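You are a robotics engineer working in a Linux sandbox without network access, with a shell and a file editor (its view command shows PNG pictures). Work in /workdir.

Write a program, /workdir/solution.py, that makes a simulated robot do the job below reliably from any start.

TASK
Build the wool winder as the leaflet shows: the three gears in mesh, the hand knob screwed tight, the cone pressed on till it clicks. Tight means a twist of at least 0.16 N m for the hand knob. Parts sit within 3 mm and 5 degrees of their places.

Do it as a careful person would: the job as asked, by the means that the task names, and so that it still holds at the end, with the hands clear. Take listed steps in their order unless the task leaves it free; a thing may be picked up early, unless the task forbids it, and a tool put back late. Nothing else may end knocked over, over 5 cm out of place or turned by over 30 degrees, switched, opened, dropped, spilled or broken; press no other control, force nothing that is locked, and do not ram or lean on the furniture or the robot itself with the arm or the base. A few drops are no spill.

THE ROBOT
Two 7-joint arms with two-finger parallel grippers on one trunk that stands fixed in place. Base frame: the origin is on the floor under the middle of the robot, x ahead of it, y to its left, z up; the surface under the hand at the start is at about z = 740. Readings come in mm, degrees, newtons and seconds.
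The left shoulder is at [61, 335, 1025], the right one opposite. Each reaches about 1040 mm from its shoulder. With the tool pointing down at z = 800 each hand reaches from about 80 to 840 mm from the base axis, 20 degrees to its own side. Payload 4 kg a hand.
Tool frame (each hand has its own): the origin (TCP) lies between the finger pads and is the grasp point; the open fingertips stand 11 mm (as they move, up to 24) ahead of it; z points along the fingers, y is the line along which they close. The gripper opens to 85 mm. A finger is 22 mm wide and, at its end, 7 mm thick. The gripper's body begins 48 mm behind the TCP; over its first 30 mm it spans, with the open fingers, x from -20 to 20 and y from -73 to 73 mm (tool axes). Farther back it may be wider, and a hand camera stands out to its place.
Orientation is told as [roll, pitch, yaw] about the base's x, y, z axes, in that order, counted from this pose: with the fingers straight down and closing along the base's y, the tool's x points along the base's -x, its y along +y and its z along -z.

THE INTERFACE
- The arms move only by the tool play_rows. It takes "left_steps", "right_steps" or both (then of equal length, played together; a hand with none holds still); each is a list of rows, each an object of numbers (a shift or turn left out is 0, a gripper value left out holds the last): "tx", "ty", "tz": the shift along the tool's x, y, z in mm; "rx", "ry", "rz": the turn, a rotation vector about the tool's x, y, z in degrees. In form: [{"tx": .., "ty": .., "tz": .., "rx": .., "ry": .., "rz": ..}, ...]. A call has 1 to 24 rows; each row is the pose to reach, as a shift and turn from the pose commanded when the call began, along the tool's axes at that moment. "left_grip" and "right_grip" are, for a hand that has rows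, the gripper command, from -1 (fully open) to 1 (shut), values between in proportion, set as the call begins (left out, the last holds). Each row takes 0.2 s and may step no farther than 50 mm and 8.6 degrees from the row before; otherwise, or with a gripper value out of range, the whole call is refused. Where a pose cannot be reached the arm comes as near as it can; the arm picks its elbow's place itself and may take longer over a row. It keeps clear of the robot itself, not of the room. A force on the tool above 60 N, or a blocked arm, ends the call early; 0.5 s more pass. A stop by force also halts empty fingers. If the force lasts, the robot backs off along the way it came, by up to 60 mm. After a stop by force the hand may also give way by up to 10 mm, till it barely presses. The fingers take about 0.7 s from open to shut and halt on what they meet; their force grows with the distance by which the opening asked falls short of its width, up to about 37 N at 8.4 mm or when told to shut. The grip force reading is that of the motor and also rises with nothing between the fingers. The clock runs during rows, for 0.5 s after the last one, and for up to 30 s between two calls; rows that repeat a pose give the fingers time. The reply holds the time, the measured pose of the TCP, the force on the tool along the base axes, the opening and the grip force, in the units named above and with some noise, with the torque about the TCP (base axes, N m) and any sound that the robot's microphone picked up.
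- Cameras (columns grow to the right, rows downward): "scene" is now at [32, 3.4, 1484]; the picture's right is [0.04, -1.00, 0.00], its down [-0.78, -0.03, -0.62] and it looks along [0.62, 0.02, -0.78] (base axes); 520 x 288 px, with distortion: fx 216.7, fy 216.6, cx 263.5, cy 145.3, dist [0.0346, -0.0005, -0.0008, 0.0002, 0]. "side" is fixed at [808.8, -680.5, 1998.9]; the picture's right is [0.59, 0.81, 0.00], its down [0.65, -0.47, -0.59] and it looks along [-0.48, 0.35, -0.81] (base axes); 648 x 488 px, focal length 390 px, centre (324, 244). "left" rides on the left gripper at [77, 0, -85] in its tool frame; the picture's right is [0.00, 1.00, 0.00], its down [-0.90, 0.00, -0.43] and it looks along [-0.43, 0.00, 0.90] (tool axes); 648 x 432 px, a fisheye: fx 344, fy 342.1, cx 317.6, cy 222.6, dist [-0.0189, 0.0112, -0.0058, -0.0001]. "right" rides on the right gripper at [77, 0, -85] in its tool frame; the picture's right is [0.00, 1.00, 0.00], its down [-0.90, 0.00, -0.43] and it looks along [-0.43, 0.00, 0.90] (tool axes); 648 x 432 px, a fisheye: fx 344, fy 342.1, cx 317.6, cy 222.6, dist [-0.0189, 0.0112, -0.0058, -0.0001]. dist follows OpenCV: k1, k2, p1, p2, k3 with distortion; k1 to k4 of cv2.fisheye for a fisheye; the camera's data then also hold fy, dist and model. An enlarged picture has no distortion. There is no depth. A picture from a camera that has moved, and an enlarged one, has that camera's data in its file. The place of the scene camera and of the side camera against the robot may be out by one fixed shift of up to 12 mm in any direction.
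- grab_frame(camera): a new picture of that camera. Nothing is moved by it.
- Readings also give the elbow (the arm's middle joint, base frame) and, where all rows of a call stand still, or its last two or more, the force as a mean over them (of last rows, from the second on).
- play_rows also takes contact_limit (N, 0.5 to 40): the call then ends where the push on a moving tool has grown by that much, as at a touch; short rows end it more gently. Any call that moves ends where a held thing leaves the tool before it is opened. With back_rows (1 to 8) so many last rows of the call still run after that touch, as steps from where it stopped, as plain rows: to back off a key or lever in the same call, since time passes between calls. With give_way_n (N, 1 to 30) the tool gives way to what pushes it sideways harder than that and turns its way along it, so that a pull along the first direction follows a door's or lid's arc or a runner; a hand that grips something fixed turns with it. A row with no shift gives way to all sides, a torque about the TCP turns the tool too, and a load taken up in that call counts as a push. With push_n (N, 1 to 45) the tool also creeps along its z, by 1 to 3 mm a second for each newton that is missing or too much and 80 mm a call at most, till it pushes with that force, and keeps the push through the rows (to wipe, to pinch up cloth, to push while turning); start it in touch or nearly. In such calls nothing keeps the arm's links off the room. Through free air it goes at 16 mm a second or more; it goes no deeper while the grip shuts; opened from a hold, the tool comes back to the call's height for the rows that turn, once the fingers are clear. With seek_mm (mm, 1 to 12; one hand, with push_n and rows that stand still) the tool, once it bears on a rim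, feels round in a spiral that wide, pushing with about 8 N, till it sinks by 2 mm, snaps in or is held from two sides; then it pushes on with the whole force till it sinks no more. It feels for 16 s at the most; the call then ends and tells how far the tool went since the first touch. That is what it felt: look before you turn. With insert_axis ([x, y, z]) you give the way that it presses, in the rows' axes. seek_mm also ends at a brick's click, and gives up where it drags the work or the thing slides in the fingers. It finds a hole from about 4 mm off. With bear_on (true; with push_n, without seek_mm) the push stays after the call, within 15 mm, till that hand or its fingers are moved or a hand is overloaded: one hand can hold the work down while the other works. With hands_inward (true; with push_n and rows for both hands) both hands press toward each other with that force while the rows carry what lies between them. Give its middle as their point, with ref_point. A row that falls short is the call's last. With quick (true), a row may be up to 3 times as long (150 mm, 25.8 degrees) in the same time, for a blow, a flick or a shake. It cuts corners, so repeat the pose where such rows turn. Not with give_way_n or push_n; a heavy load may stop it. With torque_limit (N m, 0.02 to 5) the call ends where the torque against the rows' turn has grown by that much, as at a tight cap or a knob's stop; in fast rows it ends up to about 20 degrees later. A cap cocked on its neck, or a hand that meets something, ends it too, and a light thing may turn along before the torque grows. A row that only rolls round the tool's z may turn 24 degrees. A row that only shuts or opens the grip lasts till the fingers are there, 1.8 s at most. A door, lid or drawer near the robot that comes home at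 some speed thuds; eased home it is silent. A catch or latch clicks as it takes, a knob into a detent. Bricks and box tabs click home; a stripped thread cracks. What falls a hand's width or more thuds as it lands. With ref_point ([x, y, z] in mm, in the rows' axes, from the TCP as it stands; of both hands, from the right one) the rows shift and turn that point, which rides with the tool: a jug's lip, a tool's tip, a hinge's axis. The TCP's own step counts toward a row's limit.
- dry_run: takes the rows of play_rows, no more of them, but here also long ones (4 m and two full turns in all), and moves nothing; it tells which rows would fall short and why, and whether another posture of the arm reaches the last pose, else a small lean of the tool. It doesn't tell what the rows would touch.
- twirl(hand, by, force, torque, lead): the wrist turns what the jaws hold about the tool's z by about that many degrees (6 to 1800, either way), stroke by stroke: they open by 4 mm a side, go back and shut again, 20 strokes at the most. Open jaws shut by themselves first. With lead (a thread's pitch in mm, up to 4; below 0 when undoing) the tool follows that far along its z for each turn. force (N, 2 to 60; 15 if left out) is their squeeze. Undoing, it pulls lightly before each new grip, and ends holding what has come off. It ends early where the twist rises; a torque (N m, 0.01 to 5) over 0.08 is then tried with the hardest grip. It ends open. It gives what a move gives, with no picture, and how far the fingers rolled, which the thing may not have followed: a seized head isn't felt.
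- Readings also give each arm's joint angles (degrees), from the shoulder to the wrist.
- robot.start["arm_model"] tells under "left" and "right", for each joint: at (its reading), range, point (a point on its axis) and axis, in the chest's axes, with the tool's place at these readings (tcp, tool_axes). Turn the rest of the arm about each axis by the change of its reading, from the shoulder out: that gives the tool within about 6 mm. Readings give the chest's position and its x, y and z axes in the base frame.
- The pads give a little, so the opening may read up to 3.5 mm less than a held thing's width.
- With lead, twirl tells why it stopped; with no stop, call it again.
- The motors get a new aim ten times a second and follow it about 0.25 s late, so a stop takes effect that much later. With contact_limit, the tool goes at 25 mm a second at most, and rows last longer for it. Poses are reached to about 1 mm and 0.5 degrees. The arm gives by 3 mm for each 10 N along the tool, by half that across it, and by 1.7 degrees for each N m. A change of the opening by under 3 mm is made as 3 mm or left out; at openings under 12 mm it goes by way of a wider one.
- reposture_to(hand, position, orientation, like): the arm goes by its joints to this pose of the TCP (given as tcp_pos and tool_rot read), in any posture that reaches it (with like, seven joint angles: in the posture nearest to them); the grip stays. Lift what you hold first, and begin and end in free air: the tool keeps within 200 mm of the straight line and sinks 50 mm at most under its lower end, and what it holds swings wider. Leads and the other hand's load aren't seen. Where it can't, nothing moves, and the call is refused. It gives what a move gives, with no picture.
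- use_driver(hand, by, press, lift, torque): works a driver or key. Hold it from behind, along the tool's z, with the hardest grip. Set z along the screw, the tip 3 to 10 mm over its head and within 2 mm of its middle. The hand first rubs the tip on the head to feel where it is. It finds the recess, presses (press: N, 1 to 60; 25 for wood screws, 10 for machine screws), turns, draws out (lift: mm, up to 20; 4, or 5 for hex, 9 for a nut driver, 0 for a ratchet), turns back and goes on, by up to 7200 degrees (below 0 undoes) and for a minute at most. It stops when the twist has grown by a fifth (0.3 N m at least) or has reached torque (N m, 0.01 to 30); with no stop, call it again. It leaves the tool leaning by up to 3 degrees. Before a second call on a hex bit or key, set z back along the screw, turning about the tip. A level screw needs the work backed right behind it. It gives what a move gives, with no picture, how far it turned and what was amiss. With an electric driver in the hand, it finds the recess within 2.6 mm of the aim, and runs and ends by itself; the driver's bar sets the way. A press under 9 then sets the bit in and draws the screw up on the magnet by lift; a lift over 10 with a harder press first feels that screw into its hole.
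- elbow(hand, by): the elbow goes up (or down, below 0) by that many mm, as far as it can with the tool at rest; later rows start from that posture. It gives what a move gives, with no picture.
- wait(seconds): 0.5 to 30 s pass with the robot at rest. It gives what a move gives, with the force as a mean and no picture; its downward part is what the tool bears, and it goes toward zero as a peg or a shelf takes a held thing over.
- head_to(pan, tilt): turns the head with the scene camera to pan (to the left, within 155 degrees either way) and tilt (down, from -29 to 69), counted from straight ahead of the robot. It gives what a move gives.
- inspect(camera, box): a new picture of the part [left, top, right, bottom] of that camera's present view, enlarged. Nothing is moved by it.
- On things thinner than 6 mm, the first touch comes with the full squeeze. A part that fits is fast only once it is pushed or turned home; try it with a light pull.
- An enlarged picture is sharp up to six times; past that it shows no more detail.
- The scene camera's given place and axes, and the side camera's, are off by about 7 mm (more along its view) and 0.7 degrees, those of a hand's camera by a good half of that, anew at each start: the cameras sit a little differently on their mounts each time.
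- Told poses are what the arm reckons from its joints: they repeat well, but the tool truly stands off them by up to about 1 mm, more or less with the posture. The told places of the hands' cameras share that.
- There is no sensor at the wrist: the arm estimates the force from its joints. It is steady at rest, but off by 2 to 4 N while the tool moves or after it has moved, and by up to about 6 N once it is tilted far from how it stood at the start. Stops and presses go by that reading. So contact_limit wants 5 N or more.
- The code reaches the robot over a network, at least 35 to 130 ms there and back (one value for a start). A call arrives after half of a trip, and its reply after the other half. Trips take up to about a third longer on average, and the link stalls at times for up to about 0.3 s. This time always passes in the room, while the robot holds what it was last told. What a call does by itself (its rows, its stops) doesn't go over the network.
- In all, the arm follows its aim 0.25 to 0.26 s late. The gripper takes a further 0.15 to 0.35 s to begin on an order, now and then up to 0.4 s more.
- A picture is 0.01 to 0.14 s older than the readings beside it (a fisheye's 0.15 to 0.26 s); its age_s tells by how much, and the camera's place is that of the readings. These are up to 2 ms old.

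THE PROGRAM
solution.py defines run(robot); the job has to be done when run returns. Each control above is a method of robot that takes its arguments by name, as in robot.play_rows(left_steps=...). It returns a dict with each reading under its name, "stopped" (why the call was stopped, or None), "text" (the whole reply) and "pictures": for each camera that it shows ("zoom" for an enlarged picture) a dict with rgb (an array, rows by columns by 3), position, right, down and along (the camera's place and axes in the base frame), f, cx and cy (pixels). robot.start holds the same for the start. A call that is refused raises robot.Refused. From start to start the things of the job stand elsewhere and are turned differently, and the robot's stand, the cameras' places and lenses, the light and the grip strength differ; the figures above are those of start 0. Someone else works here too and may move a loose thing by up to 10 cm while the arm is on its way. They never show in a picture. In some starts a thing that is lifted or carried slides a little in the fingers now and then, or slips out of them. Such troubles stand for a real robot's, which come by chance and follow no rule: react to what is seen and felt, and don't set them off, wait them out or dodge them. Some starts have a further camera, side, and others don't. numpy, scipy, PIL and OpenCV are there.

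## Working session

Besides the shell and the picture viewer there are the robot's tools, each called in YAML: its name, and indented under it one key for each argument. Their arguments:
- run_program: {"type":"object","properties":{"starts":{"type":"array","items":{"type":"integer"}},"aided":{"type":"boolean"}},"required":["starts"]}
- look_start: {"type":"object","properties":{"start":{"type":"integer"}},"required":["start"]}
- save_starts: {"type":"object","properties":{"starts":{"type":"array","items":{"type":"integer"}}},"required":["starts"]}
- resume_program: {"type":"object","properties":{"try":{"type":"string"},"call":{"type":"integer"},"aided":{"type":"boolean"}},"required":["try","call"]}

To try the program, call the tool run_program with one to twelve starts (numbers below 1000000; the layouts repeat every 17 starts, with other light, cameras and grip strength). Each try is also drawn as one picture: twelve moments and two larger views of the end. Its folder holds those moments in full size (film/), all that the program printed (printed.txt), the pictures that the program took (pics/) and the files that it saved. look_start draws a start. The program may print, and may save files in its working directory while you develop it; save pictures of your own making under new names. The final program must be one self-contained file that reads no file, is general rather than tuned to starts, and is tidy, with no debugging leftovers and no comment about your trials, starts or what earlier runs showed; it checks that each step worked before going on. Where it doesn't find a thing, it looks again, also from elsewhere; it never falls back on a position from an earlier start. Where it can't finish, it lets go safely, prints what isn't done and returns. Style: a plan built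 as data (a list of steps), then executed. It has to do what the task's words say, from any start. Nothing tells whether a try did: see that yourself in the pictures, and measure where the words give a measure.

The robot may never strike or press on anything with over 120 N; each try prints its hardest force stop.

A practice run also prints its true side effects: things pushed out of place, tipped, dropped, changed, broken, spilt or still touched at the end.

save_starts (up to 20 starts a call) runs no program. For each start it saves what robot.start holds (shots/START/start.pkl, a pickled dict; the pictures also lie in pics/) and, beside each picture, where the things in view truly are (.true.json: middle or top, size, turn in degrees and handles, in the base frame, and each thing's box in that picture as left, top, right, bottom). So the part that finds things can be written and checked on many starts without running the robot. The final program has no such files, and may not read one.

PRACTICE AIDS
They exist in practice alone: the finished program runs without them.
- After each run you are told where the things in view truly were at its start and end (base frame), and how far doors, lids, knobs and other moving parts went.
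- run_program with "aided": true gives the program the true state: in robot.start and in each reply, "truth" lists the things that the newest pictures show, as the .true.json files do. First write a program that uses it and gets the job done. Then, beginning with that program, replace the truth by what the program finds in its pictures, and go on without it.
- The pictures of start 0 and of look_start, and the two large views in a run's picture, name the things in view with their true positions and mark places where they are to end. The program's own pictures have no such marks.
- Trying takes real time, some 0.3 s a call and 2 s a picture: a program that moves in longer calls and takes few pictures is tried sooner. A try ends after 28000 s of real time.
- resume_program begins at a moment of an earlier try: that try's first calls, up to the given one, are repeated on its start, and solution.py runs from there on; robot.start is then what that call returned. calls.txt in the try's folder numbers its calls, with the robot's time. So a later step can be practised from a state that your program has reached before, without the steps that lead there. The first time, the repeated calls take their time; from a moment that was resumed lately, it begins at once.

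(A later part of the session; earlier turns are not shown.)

```bash
cd /workdir; cat src/45*.py src/60*.py src/65*.py
```

```text
# ---------------------------------------------------------------- the hands

DOWNWARD = np.diag([-1.0, 1.0, -1.0])
OPEN = 85.0


def attitude(yaw, pitch=0.0, roll=0.0):
    """The tool's axes: pitch turns it about its closing line, which roll lifts from the level."""
    return turn(UP * yaw) @ turn((roll, 0, 0)) @ turn((0, pitch, 0)) @ DOWNWARD


def angles_of(axes):
    yaw, roll, pitch = Rotation.from_matrix(axes @ DOWNWARD).as_euler("ZXY", degrees=True)
    return np.array([yaw, pitch, roll])


def fingertip(gap):
    """How far the fingertips stand ahead of the TCP at an opening."""
    return math.sqrt(57.15 ** 2 - (gap / 2 - 3.7) ** 2) - 31.2


@lru_cache(maxsize=None)
def fingers(gap):
    inner, tip = gap / 2, fingertip(gap)
    halves = [((-11, inner, tip - 38), (11, inner + 7, tip)),
              ((-8, inner + 7, tip - 45), (8, inner + 14.5, tip - 6)),
              ((-15, inner + 1, tip - 62), (15, inner + 34, tip - 41))]
    return Shape(*(Box(np.multiply(a, (1, side, 1)), np.multiply(b, (1, side, 1)))
                   for a, b in halves for side in (1, -1)), spacing=4.0)


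HAND_BODY = Shape(
    Box((-20, -74, -100), (20, 74, -48)),
    Box((-56, -20, -121), (-35, 20, -82)),
    Box((35, -8, -127), (70, 8, -100)),
    Box((63, -16, -116), (100, 16, -82)),
    Box((35, -48, -170), (81, 48, -137)),
    Lathe([(0, -360), (50, -360), (50, -260), (39, -240), (39, -100), (0, -100)]),
    spacing=14.0)


class Hand:
    """One arm with its gripper and camera."""

    SWIVEL = 20.0

    def __init__(self, link, side):
        self.link, self.side = link, side
        self.outward = 1.0 if side == "left" else -1.0
        model = link.robot.start["arm_model"][side]
        joints = np.array(model["point"], float)
        self.shoulder = joints[1] + link.reading["chest position"]
        self.upper, self.fore, self.wrist = (np.linalg.norm(a - b) for a, b in (
            (joints[3], joints[1]), (joints[5], joints[3]), (model["tcp"], joints[5])))
        self.wide = link.robot.start["pictures"][side]
        self.lens = self.pose.inverse() * View(self.wide).told
        self.mount = Pose()
        self.aim = self.pose
        self.holds, self.grasp, self.width = None, None, 0.0

    @property
    def pose(self):
        reading = self.link.reading
        axes = Rotation.from_euler("xyz", reading[self.side + "_tool_rot"], degrees=True).as_matrix()
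        return Pose(reading[self.side + "_tcp_pos"], axes @ DOWNWARD)

    @property
    def gap(self):
        return self.link.reading[self.side + "_finger_gap"]

    @property
    def force(self):
        return np.array(self.link.reading[self.side + "_contact_force"])

    @property
    def down(self):
        """The way down, in the tool's axes."""
        return (-UP @ self.aim.R).tolist()

    def posture(self, tool):
        """Wrist, elbow, stretch of the arm, and the wrist's roll, bend and twist, at a pose of the tool."""
        wrist = tool.p - self.wrist * tool.axis
        stretch = np.linalg.norm(wrist - self.shoulder)
        line = (wrist - self.shoulder) / stretch
        along = min((self.upper ** 2 - self.fore ** 2 + stretch ** 2) / (2 * stretch), self.upper - 1)
        out = turn(line * -self.outward * self.SWIVEL) @ unit(UP - line * line[2])
        elbow = self.shoulder + line * along + out * math.sqrt(max(self.upper ** 2 - along ** 2, 1))
        forearm = unit(wrist - elbow)
        hinge = np.cross(forearm, tool.axis)
        roll = angle_between(hinge, np.cross(out, line))
        return wrist, elbow, stretch, roll, angle_between(forearm, tool.axis), wrap(270 - bearing(hinge @ tool.R))

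    def strain(self, tool, spare=1.0):
        """How near the arm is to its limits at a pose: under 1 it gets there with room to spare."""
        wrist, _, stretch, roll, bend, twist = self.posture(tool)
        sector = abs(bearing(wrist - self.shoulder))
        margins = ((self.upper + self.fore - 6 - stretch) / 14, (stretch - 260) / 40, (116 - bend) / 7, (bend - 8) / 14,
                   (170 - roll) / 20, (172 - abs(twist)) / 22, (120 - sector) / 20)
        return spare / max(min(margins), 1e-6)

    def upright_joints(self, tool):
        """Roughly the joint angles with which the arm reaches a pose with its elbow up."""
        wrist, elbow, _, _, bend, twist = self.posture(tool)
        upper = elbow - self.shoulder
        return [-self.outward * bearing(wrist - self.shoulder), angle_between(upper, UP), 0.0,
                angle_between(upper, wrist - elbow), 0.0, bend, self.outward * twist]

    @property
    def contorted(self):
        joints = self.link.reading[self.side + "_joint angles"]
        return max(abs(joints[0]), abs(joints[2]), abs(joints[4])) > 110 or joints[5] < 0

    def reposture(self, goal):
        angles = Rotation.from_matrix(goal.R @ DOWNWARD).as_euler("xyz", degrees=True)
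        self.link.call("reposture_to", hand=self.side, position=goal.p.tolist(), orientation=angles.tolist(),
                       like=self.upright_joints(goal))
        self.aim = self.pose

    def raise_elbow(self):
        sag = self.posture(self.pose)[1][2] - self.link.reading[self.side + "_elbow"][2]
        if sag > 30:
            self.link.call("elbow", hand=self.side, by=float(sag))
            self.settle()

    def play(self, poses, grip=None, **options):
        """Runs through the poses, a row each; tells why it stopped, if it did."""
        stopped = None
        if grip is not None:
            options[self.side + "_grip"] = float(np.clip(1 - 2 * grip / OPEN, -1, 1))
        for first in range(0, len(poses), 20):
            rows = [self.aim.inverse() * pose for pose in poses[first:first + 20]]
            options[self.side + "_steps"] = [
                dict(zip(("tx", "ty", "tz", "rx", "ry", "rz"), map(float, np.r_[row.p, turn_of(row.R)]))) for row in rows]
            stopped = self.link.call("play_rows", **options)["stopped"]
            self.aim = self.aim * rows[-1]
            if stopped or "push_n" in options or "give_way_n" in options or self.off(self.aim) > 8:
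                self.aim = self.pose
                break
        return stopped

    def off(self, goal):
        """How far the tool is from a pose, a degree counting as two millimetres."""
        error = goal.inverse() * self.pose
        return max(np.linalg.norm(error.p), 2 * np.linalg.norm(turn_of(error.R)))

    def line(self, goal, pace=40.0, rest=2, **options):
        """Goes straight to a pose, by at most `pace` mm a row, and rests there for some rows."""
        return self.play(straight(self.aim, goal, pace) + [goal] * rest, **options)

    def rise(self, by, pace=15.0, **options):
        return self.line(self.aim.shifted(UP * by), pace, **options)

    def set_gap(self, gap):
        self.play([self.aim] * 3, grip=min(gap, OPEN))

    def twirl(self, **arguments):
        reply = self.link.call("twirl", hand=self.side, **arguments)
        self.aim = self.pose
        return reply["stopped"] or ""

    def settle(self):
        """Keeps the reckoned aim near the place where the tool came to rest."""
        share = 0.25 if self.off(self.aim) < 1.6 else 1.0
        error = self.aim.inverse() * self.pose
        self.aim = self.aim * Pose(error.p * share, turn(turn_of(error.R) * share))

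    def camera_at(self, tool):
        """The wide camera as it would stand at a pose of the tool."""
        view = copy.copy(self.blank)
        view.camera = tool * self.lens * self.mount
        return view

    @cached_property
    def blank(self):
        return View(self.wide)

    def first_view(self):
        view = View(self.wide, self.mount)
        view.blockers = self.blockers(self.pose)
        return view

    def look(self, point=None, half=None, frame=None):
        """A picture, enlarged to show `half` mm round a point if one is given; None if that is out of view."""
        if point is None:
            picture = self.link.robot.grab_frame(camera=self.side)["pictures"][self.side]
        else:
            wide = self.camera_at(self.pose)
            if not wide.shows(point[None], margin=12)[0]:
                return None
            reach = float(np.clip(half * wide.scale(point), 45, wide.height / 2 - 1))
            u, v = np.clip(wide.project(point), reach, (wide.width - reach, wide.height - reach))
            box = [round(u - reach), round(v - reach), round(u + reach), round(v + reach)]
            picture = self.link.robot.inspect(camera=self.side, box=box)["pictures"]["zoom"]
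        view = View(picture, self.mount, frame)
        view.blockers = self.blockers(frame.inverse() * self.pose if frame else self.pose)
        return view

    def blockers(self, tool):
        held = [(SHAPES[self.holds], tool * self.grasp)] if self.holds else []
        return [(fingers(round(self.gap)), tool)] + held


def straight(start, goal, pace):
    """The poses of the rows from one pose to another."""
    change = turn_of(goal.R @ start.R.T)
    count = max(1, math.ceil(np.linalg.norm(goal.p - start.p) / pace), math.ceil(np.linalg.norm(change) / 7.5))
    return [Pose(start.p + (goal.p - start.p) * k / count, turn(change * k / count) @ start.R) for k in range(1, count + 1)]


class Link:
    """The robot with its latest readings."""

    def __init__(self, robot):
        self.robot, self.reading = robot, dict(robot.start)

    def call(self, control, **arguments):
        try:
            self.reading = getattr(self.robot, control)(**arguments)
        except self.robot.Refused as refusal:
            raise Trouble(f"{control} was refused: {refusal}") from refusal
        return self.reading


# ---------------------------------------------------------------- the room above the table

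class Relief:
    """The height of what stands on the table, cell by cell."""

    CELL, ORIGIN, CELLS = 2.0, np.array([0.0, -800.0]), (640, 800)

    def __init__(self, clouds, floor):
        self.heights = np.full(self.CELLS, floor, np.float32)
        for cloud in clouds:
            np.maximum.at(self.heights, self.cells(cloud), cloud[:, 2].astype(np.float32))
        self.widened = {}

    def cells(self, points):
        cells = np.round((points[..., :2] - self.ORIGIN) / self.CELL).astype(int)
        return np.clip(cells[..., 0], 0, self.CELLS[0] - 1), np.clip(cells[..., 1], 0, self.CELLS[1] - 1)

    def under(self, points, margin):
        """The greatest height within a margin round each point."""
        if margin not in self.widened:
            size = 2 * round(margin / self.CELL) + 1
            self.widened[margin] = cv2.dilate(self.heights, cv2.getStructuringElement(cv2.MORPH_ELLIPSE, (size, size)))
        return self.widened[margin][self.cells(points)]

    def room(self, points, margin):
        return float((points[:, 2] - self.under(points, margin)).min())

    def room_for_arm(self, hand, tool):
        wrist, elbow = hand.posture(tool)[:2]
        forearm = self.room(np.linspace(wrist, elbow, 10), 56) - 56
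        return min(self.room(tool(HAND_BODY.cloud), 10) - 4, forearm)

    def room_for_hand(self, hand, tool, gap):
        return min(self.room(tool(fingers(round(gap)).cloud), 2), self.room_for_arm(hand, tool))

    def room_on_the_way(self, hand, tool):
        carried = [cloud for cloud in (pose(shape.cloud[::3]) for shape, pose in hand.blockers(tool))]
        return min(self.room(np.vstack(carried), 14), self.room_for_arm(hand, tool) - 10) - 18


def route(hand, relief, goal):
    """The rows' poses from the hand's aim to a goal, over all that stands between, or None."""
    start = hand.aim
    first, last = angles_of(start.R), angles_of(goal.R)
    ways = sorted((wrap(last[0] - first[0]) + extra for extra in (0, 360, -360)), key=abs)
    inward = [hand.shoulder + (pose.p - hand.shoulder) * (0.8, 0.8, 1) for pose in (start, goal)]
    for places in ((), (start.p, goal.p), inward):
        for way in ways:
            yaws = (first[0], first[0] + way)
            keys = [np.r_[start.p, first], *(np.r_[p, yaw, 0, 0] for p, yaw in zip(places, yaws)), np.r_[goal.p, yaws[1], last[1:]]]
            track = [keys[0]]
            for a, b in zip(keys, keys[1:]):
                count = max(1, math.ceil(np.linalg.norm((b - a)[:3]) / 25), math.ceil(np.linalg.norm((b - a)[3:]) / 7))
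                track.extend(np.linspace(a, b, count + 1)[1:])
            poses = [Pose(key[:3], attitude(*key[3:])) for key in track]
            needed = np.array([pose.p[2] - min(relief.room_on_the_way(hand, pose), 0) for pose in poses])
            arch = np.minimum(np.maximum.accumulate(needed), np.maximum.accumulate(needed[::-1])[::-1])
            arch = np.maximum.reduce([arch, np.r_[arch[0], arch[:-1]], np.r_[arch[1:], arch[-1]]])
            poses = [pose.shifted(UP * (z - pose.p[2])) for pose, z in zip(poses, arch)]
            twists = np.array([hand.posture(pose)[5] for pose in poses])
            allowed = max(1.0, 1.2 * hand.strain(start, 0.3))
            if max(hand.strain(pose, 0.3) for pose in poses) < allowed and np.abs(np.diff(twists)).max() < 90:
                stops = [start] + poses + [goal]
                return [row for a, b in zip(stops, stops[1:]) for row in straight(a, b, 35)]
    return None



# ---------------------------------------------------------------- what stands where

ABOVE_PARTS, ABOVE_ALL = TABLE + 100, TABLE + 280


class Bench:
    """Knows where the things are, and moves the hands among them."""

    def __init__(self, robot):
        self.link = Link(robot)
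        self.hands = [Hand(self.link, side) for side in HANDS]
        self.places = {}
        self.built = []

    def hand_with(self, name):
        return next((hand for hand in self.hands if hand.holds == name), None)

    def relief(self, without=None, more=(), floor=TABLE):
        """The leaflet, which is only known roughly, is given a margin."""
        things = [(name, pose) for name, pose in self.places.items() if name != without] + list(more)
        if "leaflet" in self.places:
            things += [("leaflet", self.places["leaflet"].shifted(18 * heading(a))) for a in (0, 90, 180, 270)]
        return Relief((pose(SHAPES[name].cloud) for name, pose in things), floor if "leaflet" in self.places else ABOVE_ALL)

    def assembly(self):
        """The base with the round bodies of the parts that are on it."""
        def seated(name, profile):
            return Lathe(np.add(profile, (0, PARTS[name].seat)), (PARTS[name].post, 0))

        discs = [seated(name, [(0, 0), (r, 0), (r, 11.5), (0, 11.5)])
                 for name in self.built if SHAPES[name].teeth for r in [SHAPES[name].radius]]
        return Shape(*SHAPES["base"].solids, *(seated(name, SHAPES[name].body.profile) for name in self.built),
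                     veils=discs, spacing=12.0)

    def seat_of(self, name, yaw=0.0):
        return self.places["base"] * Pose((PARTS[name].post, 0, PARTS[name].seat), turn(UP * yaw))

    def put_base(self, pose):
        for name in self.built:
            self.places[name] = pose * self.places["base"].inverse() * self.places[name]
        self.places["base"] = pose

    def travel(self, hand, goal, grip=None, floor=TABLE):
        """Takes a hand to a pose, over everything; the other hand stands aside first."""
        for other in self.hands:
            if other is not hand:
                self.stand_aside(other)
        self.carry(hand, goal, None if hand.holds else grip, floor)

    def stand_aside(self, hand):
        aside = Pose((400, 490 * hand.outward, 1110), attitude(100 * hand.outward))
        if hand.off(aside) > 20:
            self.carry(hand, aside, None, ABOVE_PARTS)

    def carry(self, hand, goal, grip, floor):
        for attempt in range(3):
            if attempt or hand.contorted:
                self.unwind(hand)
            rows = route(hand, self.relief(floor=floor), goal)
            if rows is None:
                log("NO ROUTE", hand.side, hand.aim.p, angles_of(hand.aim.R), goal.p, angles_of(goal.R))
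                continue
            stopped = hand.play(rows + [goal] * 3, grip)
            hand.settle()
            if stopped:
                raise Trouble(f"the {hand.side} hand was stopped on its way: {stopped}")
            if hand.off(goal) < 6:
                hand.raise_elbow()
                return
            log("SHORT", hand.side, goal.p, hand.off(goal), self.link.reading[hand.side + "_joint angles"], [(k, v) for k, v in self.link.reading.items() if "reach" in k])
        raise Trouble(f"the {hand.side} hand does not get to {goal.p.round()}")

    def unwind(self, hand):
        """Goes up into free air and brings the arm into its plain posture there."""
        reach = (hand.pose.p - hand.shoulder) * (1, 1, 0)
        place = hand.shoulder + unit(reach) * np.clip(np.linalg.norm(reach), 380, 540) + UP * 130
        hand.rise(70, pace=30, rest=0)
        hand.line(Pose(place, hand.aim.R), pace=30)
        hand.reposture(Pose(place, attitude(bearing(reach) + 100 * hand.outward)))
        log("unwound", hand.side, hand.pose.p, self.link.reading[hand.side + "_joint angles"])

    def vantages(self, hand, point, distance):
        """Poses of the tool from which its camera looks at a point, the handiest first."""
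        relief, found = self.relief(floor=ABOVE_PARTS), []
        sight = turn((-6, 0, 0)).T @ UP
        for yaw in range(0, 360, 20):
            for pitch in (0, 15, -15, 30, -30):
                axes = attitude(yaw, pitch)
                tool = Pose(point - axes @ hand.lens(sight * distance), axes)
                strain, eye = hand.strain(tool), (tool * hand.lens).p
                if strain < 1 and relief.room_on_the_way(hand, tool) > 0 and not self.behind_leaflet(point, eye):
                    found.append((strain + abs(angle_between(eye - point, UP) - 18) / 15 + effort(hand, tool), tool))
        return sorted(found, key=lambda f: f[0])

    def behind_leaflet(self, point, eye):
        easel = self.places.get("leaflet")
        return easel is not None and SHAPES["leaflet"].hides(easel.local(point[None]), easel.local(eye))[0]


def effort(hand, tool):
    """A cost for getting from the present pose to another."""
    twist = hand.posture(tool)[5] - hand.posture(hand.aim)[5]
    return abs(twist) / 400 + np.linalg.norm(tool.p - hand.aim.p) / 1500


# ---------------------------------------------------------------- finding things

SURE = 0.42
LOOKOUTS = [[(560, 0), (480, 380), (480, -380)], [(760, 280), (760, -280), (400, 130), (400, -130)]]


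class Finder:
    """Finds the things on the table: by colour from afar, then by their edges from near by."""

    def __init__(self, bench):
        self.bench = bench
        self.survey = None
        self.close_views = {}

    def find_everything(self):
        bench = self.bench
        first_views = [hand.first_view() for hand in bench.hands]
        for hand in bench.hands:
            hand.line(Pose(np.r_[hand.aim.p[:2], max(hand.aim.p[2], 1110)], hand.aim.R))
        views = first_views + self.overview()
        bench.places["leaflet"] = self.outline("leaflet", Survey(views), (12, 8, 5, 3))
        self.survey = self.survey_of(views)
        bench.places["base"] = self.outline("base", self.survey, (6, 4, 2.5, 1.5))
        for hand in bench.hands[::-1]:
            self.calibrate(hand)
        for view in views:
            view.remount()
        self.survey = self.survey_of(views)
        for name in ("gear board", "parts board"):
            bench.places[name] = self.outline(name, self.survey, (5, 3, 2, 1.2))
        for name in PARTS:
            self.try_spots(name, self.survey)

    def overview(self):
        """Views of the whole table, from each hand and from the head."""
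        bench, views = self.bench, []
        for hand in bench.hands:
            bench.travel(hand, Pose((560, 150 * hand.outward, 1110), attitude(90 * hand.outward)), OPEN, ABOVE_PARTS)
            views.append(hand.look())
        bench.stand_aside(bench.hands[-1])
        wide = View(bench.link.robot.grab_frame(camera="scene")["pictures"]["scene"])
        for y in (260, -260):
            u, v = np.clip(wide.project(np.array([600, y, TABLE])), (110, 61), (wide.width - 110, wide.height - 61))
            box = [round(u - 110), round(v - 61), round(u + 110), round(v + 61)]
            views.append(View(bench.link.robot.inspect(camera="scene", box=box)["pictures"]["zoom"]))
        return views + [wide]

    def survey_of(self, views):
        for view in views:
            view.blockers = view.blockers[:2] + [(SHAPES["leaflet"], self.bench.places["leaflet"])]
        return Survey(views)

    def outline(self, name, survey, blurs):
        """The pose of a big thing."""
        rough, score = survey.sweep(name)
        near = [view for view in survey.views if view.mount is not None]
        pose, match = fit(SHAPES[name], rough, near, (8, 8, 0.01, 0.001, 0.001, 3), blurs)
        log("outline", name, score, rough.p, pose.p, pose.yaw, match)
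        return pose

    def calibrate(self, hand):
        """Learns how a hand's camera really sits, from the base as it shows while the wrist turns."""
        bench, shape = self.bench, SHAPES["base"]
        for _ in range(3):
            base = bench.places["base"]
            relief, place = bench.relief(floor=ABOVE_PARTS), base((10, 0, 185))
            for _ in range(30):
                middle = bearing(place - hand.shoulder)
                tools = [Pose(place, attitude(middle + 180 + side)) for side in (-130, -45, 45, 130)]
                if all(hand.strain(tool, 0.8) < 1 and relief.room_on_the_way(hand, tool) > 0 for tool in tools):
                    break
                place = place + 15 * unit((hand.shoulder - place) * (1, 1, 0))
            views = []
            for tool in tools if effort(hand, tools[0]) < effort(hand, tools[-1]) else tools[::-1]:
                bench.travel(hand, tool, OPEN, ABOVE_PARTS)
                views.append(hand.look(base((15, 0, 20)), 125))
            pose, match = fit(shape, base, [view for view in views if view], (10, 10, 0.01, 0.001, 0.001, 3),
                              (5, 3.5, 2.5, 1.5, 0.7, 0.3, 0.15), hand.mount)
            log("calibrate", hand.side, pose.p, pose.yaw, match, hand.mount.p, turn_of(hand.mount.R))
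            if match > 0.22:
                bench.put_base(pose)
                return
            hand.mount.p, hand.mount.R = np.zeros(3), np.eye(3)
            bench.put_base(self.outline("base", self.survey_of(self.overview()), (6, 4, 2.5, 1.5)))
        raise Trouble("the base was not found")

    def find_base(self, hand):
        """Finds the base anew when it is not where it was."""
        bench = self.bench
        views = []
        for _, tool in bench.vantages(hand, bench.places["base"].p, 360)[:1]:
            bench.travel(hand, tool, OPEN, ABOVE_PARTS)
            views.append(hand.look())
        rough, _ = self.survey_of(views + self.head_views()).sweep("base")
        starts = [rough, rough.turned(turn(UP * 180))]
        pose, match = max((fit(bench.assembly(), start, views, (10, 10, 0.01, 0.001, 0.001, 3), (6, 4, 2.5, 1.5, 0.7))
                           for start in starts), key=lambda f: f[1] - 0.1 * abs(wrap(f[0].yaw - bench.places["base"].yaw)) / 180)
        log("find base", pose.p, pose.yaw, match)
        bench.put_base(pose)

    def head_views(self):
        return []

    def find(self, name, near):
        """Looks for a part where it was last seen, then over the whole table, then from other places."""
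        self.bench.places.pop(name, None)
        rounds = [lambda: self.views_over([near[:2]])] * (near is not None) + [self.overview]
        rounds += [lambda places=places: self.views_over(places) for places in LOOKOUTS]
        for count, take_views in enumerate(rounds):
            views = take_views()
            if views and self.try_spots(name, self.survey_of(views), afresh=count > 1):
                return
        raise Trouble(f"the {name} was not found")

    def views_over(self, places):
        hands = (self.bring_eye(np.array([x, y, TABLE]), 360, afresh=True) for x, y in places)
        return [hand.look() for hand in hands if hand]

    def bring_eye(self, point, distance, afresh):
        """A hand whose camera sees a point well, moved there if need be; None if neither gets there."""
        bench = self.bench
        around = point + np.array([45 * heading(a) for a in range(0, 360, 45)])
        for hand in bench.hands:
            view = hand.camera_at(hand.pose)
            view.blockers = hand.blockers(hand.pose)
            sight = view.camera.p - point
            if (not afresh and 200 < np.linalg.norm(sight) < distance + 80 and 8 < angle_between(sight, UP) < 32
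                    and view.shows(around, 25).all()):
                return hand
        ways = [(cost - point[1] * hand.outward / 300, hand, tool)
                for hand in bench.hands for cost, tool in bench.vantages(hand, point, distance)[:1]]
        if not ways:
            return None
        _, hand, tool = min(ways, key=lambda way: way[0])
        bench.travel(hand, tool, OPEN, ABOVE_PARTS)
        return hand

    def try_spots(self, name, survey, afresh=False):
        """Examines the spots that have a part's colour, the likeliest first, till one is the part."""
        bench, shape = self.bench, SHAPES[name]
        taken = [pose(SHAPES[other].middle) for other, pose in bench.places.items() if other in PARTS]
        taken += [bench.seat_of(other).p for other in PARTS if other != name]
        relief = bench.relief()

        def promise(spot):
            score, point = spot
            crowded = min(np.linalg.norm((point - other)[:2]) for other in taken) < 16
            return score * (0.3 if crowded else 1) * (0.2 if relief.under(point, 2) > ABOVE_PARTS + 60 else 1)

        reach = 0.7 * shape.size + 10
        for score, point in sorted(survey.spots(name, 12), key=promise, reverse=True)[:4]:
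            hand = self.bring_eye(point, 290, afresh)
            view = hand and hand.look(point, shape.size + 0.8 * reach)
            if not view:
                continue
            floor = float(np.median(relief.under(point * (1, 1, 0) + grid(20, 20, 0, 10), 0)))
            pose, match = identify(name, view, point, reach, min(floor + 2, ABOVE_PARTS))
            log("spot", name, score, point, pose(shape.middle), pose.tilt, match, view=(view, shape, pose))
            if match > SURE:
                bench.places[name], self.close_views[name] = pose, view
                return True
        return False

    def confirm(self, name, hand):
        """Makes a part's pose exact with a view from close above; tells whether it is still there."""
        shape, before = SHAPES[name], self.bench.places[name]
        view = hand.look(before(shape.middle), shape.size + 10)
        if view is None:
            return False
        pose, match = fit_teeth(shape, before, [view], (4, 4, 3, 4, 4, 6), (2.0, 1.2, 0.7, 0.3, 0.15))
        if match < SURE - 0.05:
            log("gone", name, match, view=(view, shape, pose))
            return False
        if name in self.close_views:
            both, shared = fit(shape, pose, [view, self.close_views[name]], (3, 3, 3, 3, 3, 3), (1.0, 0.6, 0.3, 0.15))
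            pose = both if shared > 0.85 * match else pose
        raw = pose
        for floor in (TABLE, TABLE + BOARD, TABLE + PEG if name == "thrust ring" else 0):
            if pose.tilt < 3 and abs(pose.p[2] - floor) < 2.2:
                level = Pose(np.r_[pose.p[:2], floor], swing(pose.axis, UP) @ pose.R)
                pose, match = fit(shape, level, [view], (3, 3, 0.05, 0.05, 0.05, 3), (1.0, 0.6, 0.3, 0.15))
        log("confirm", name, pose.p, pose.tilt, pose.p - before.p, raw.p[2] - pose.p[2], match, view=(view, shape, pose))
        self.bench.places[name], self.close_views[name] = pose, view
        return True
```

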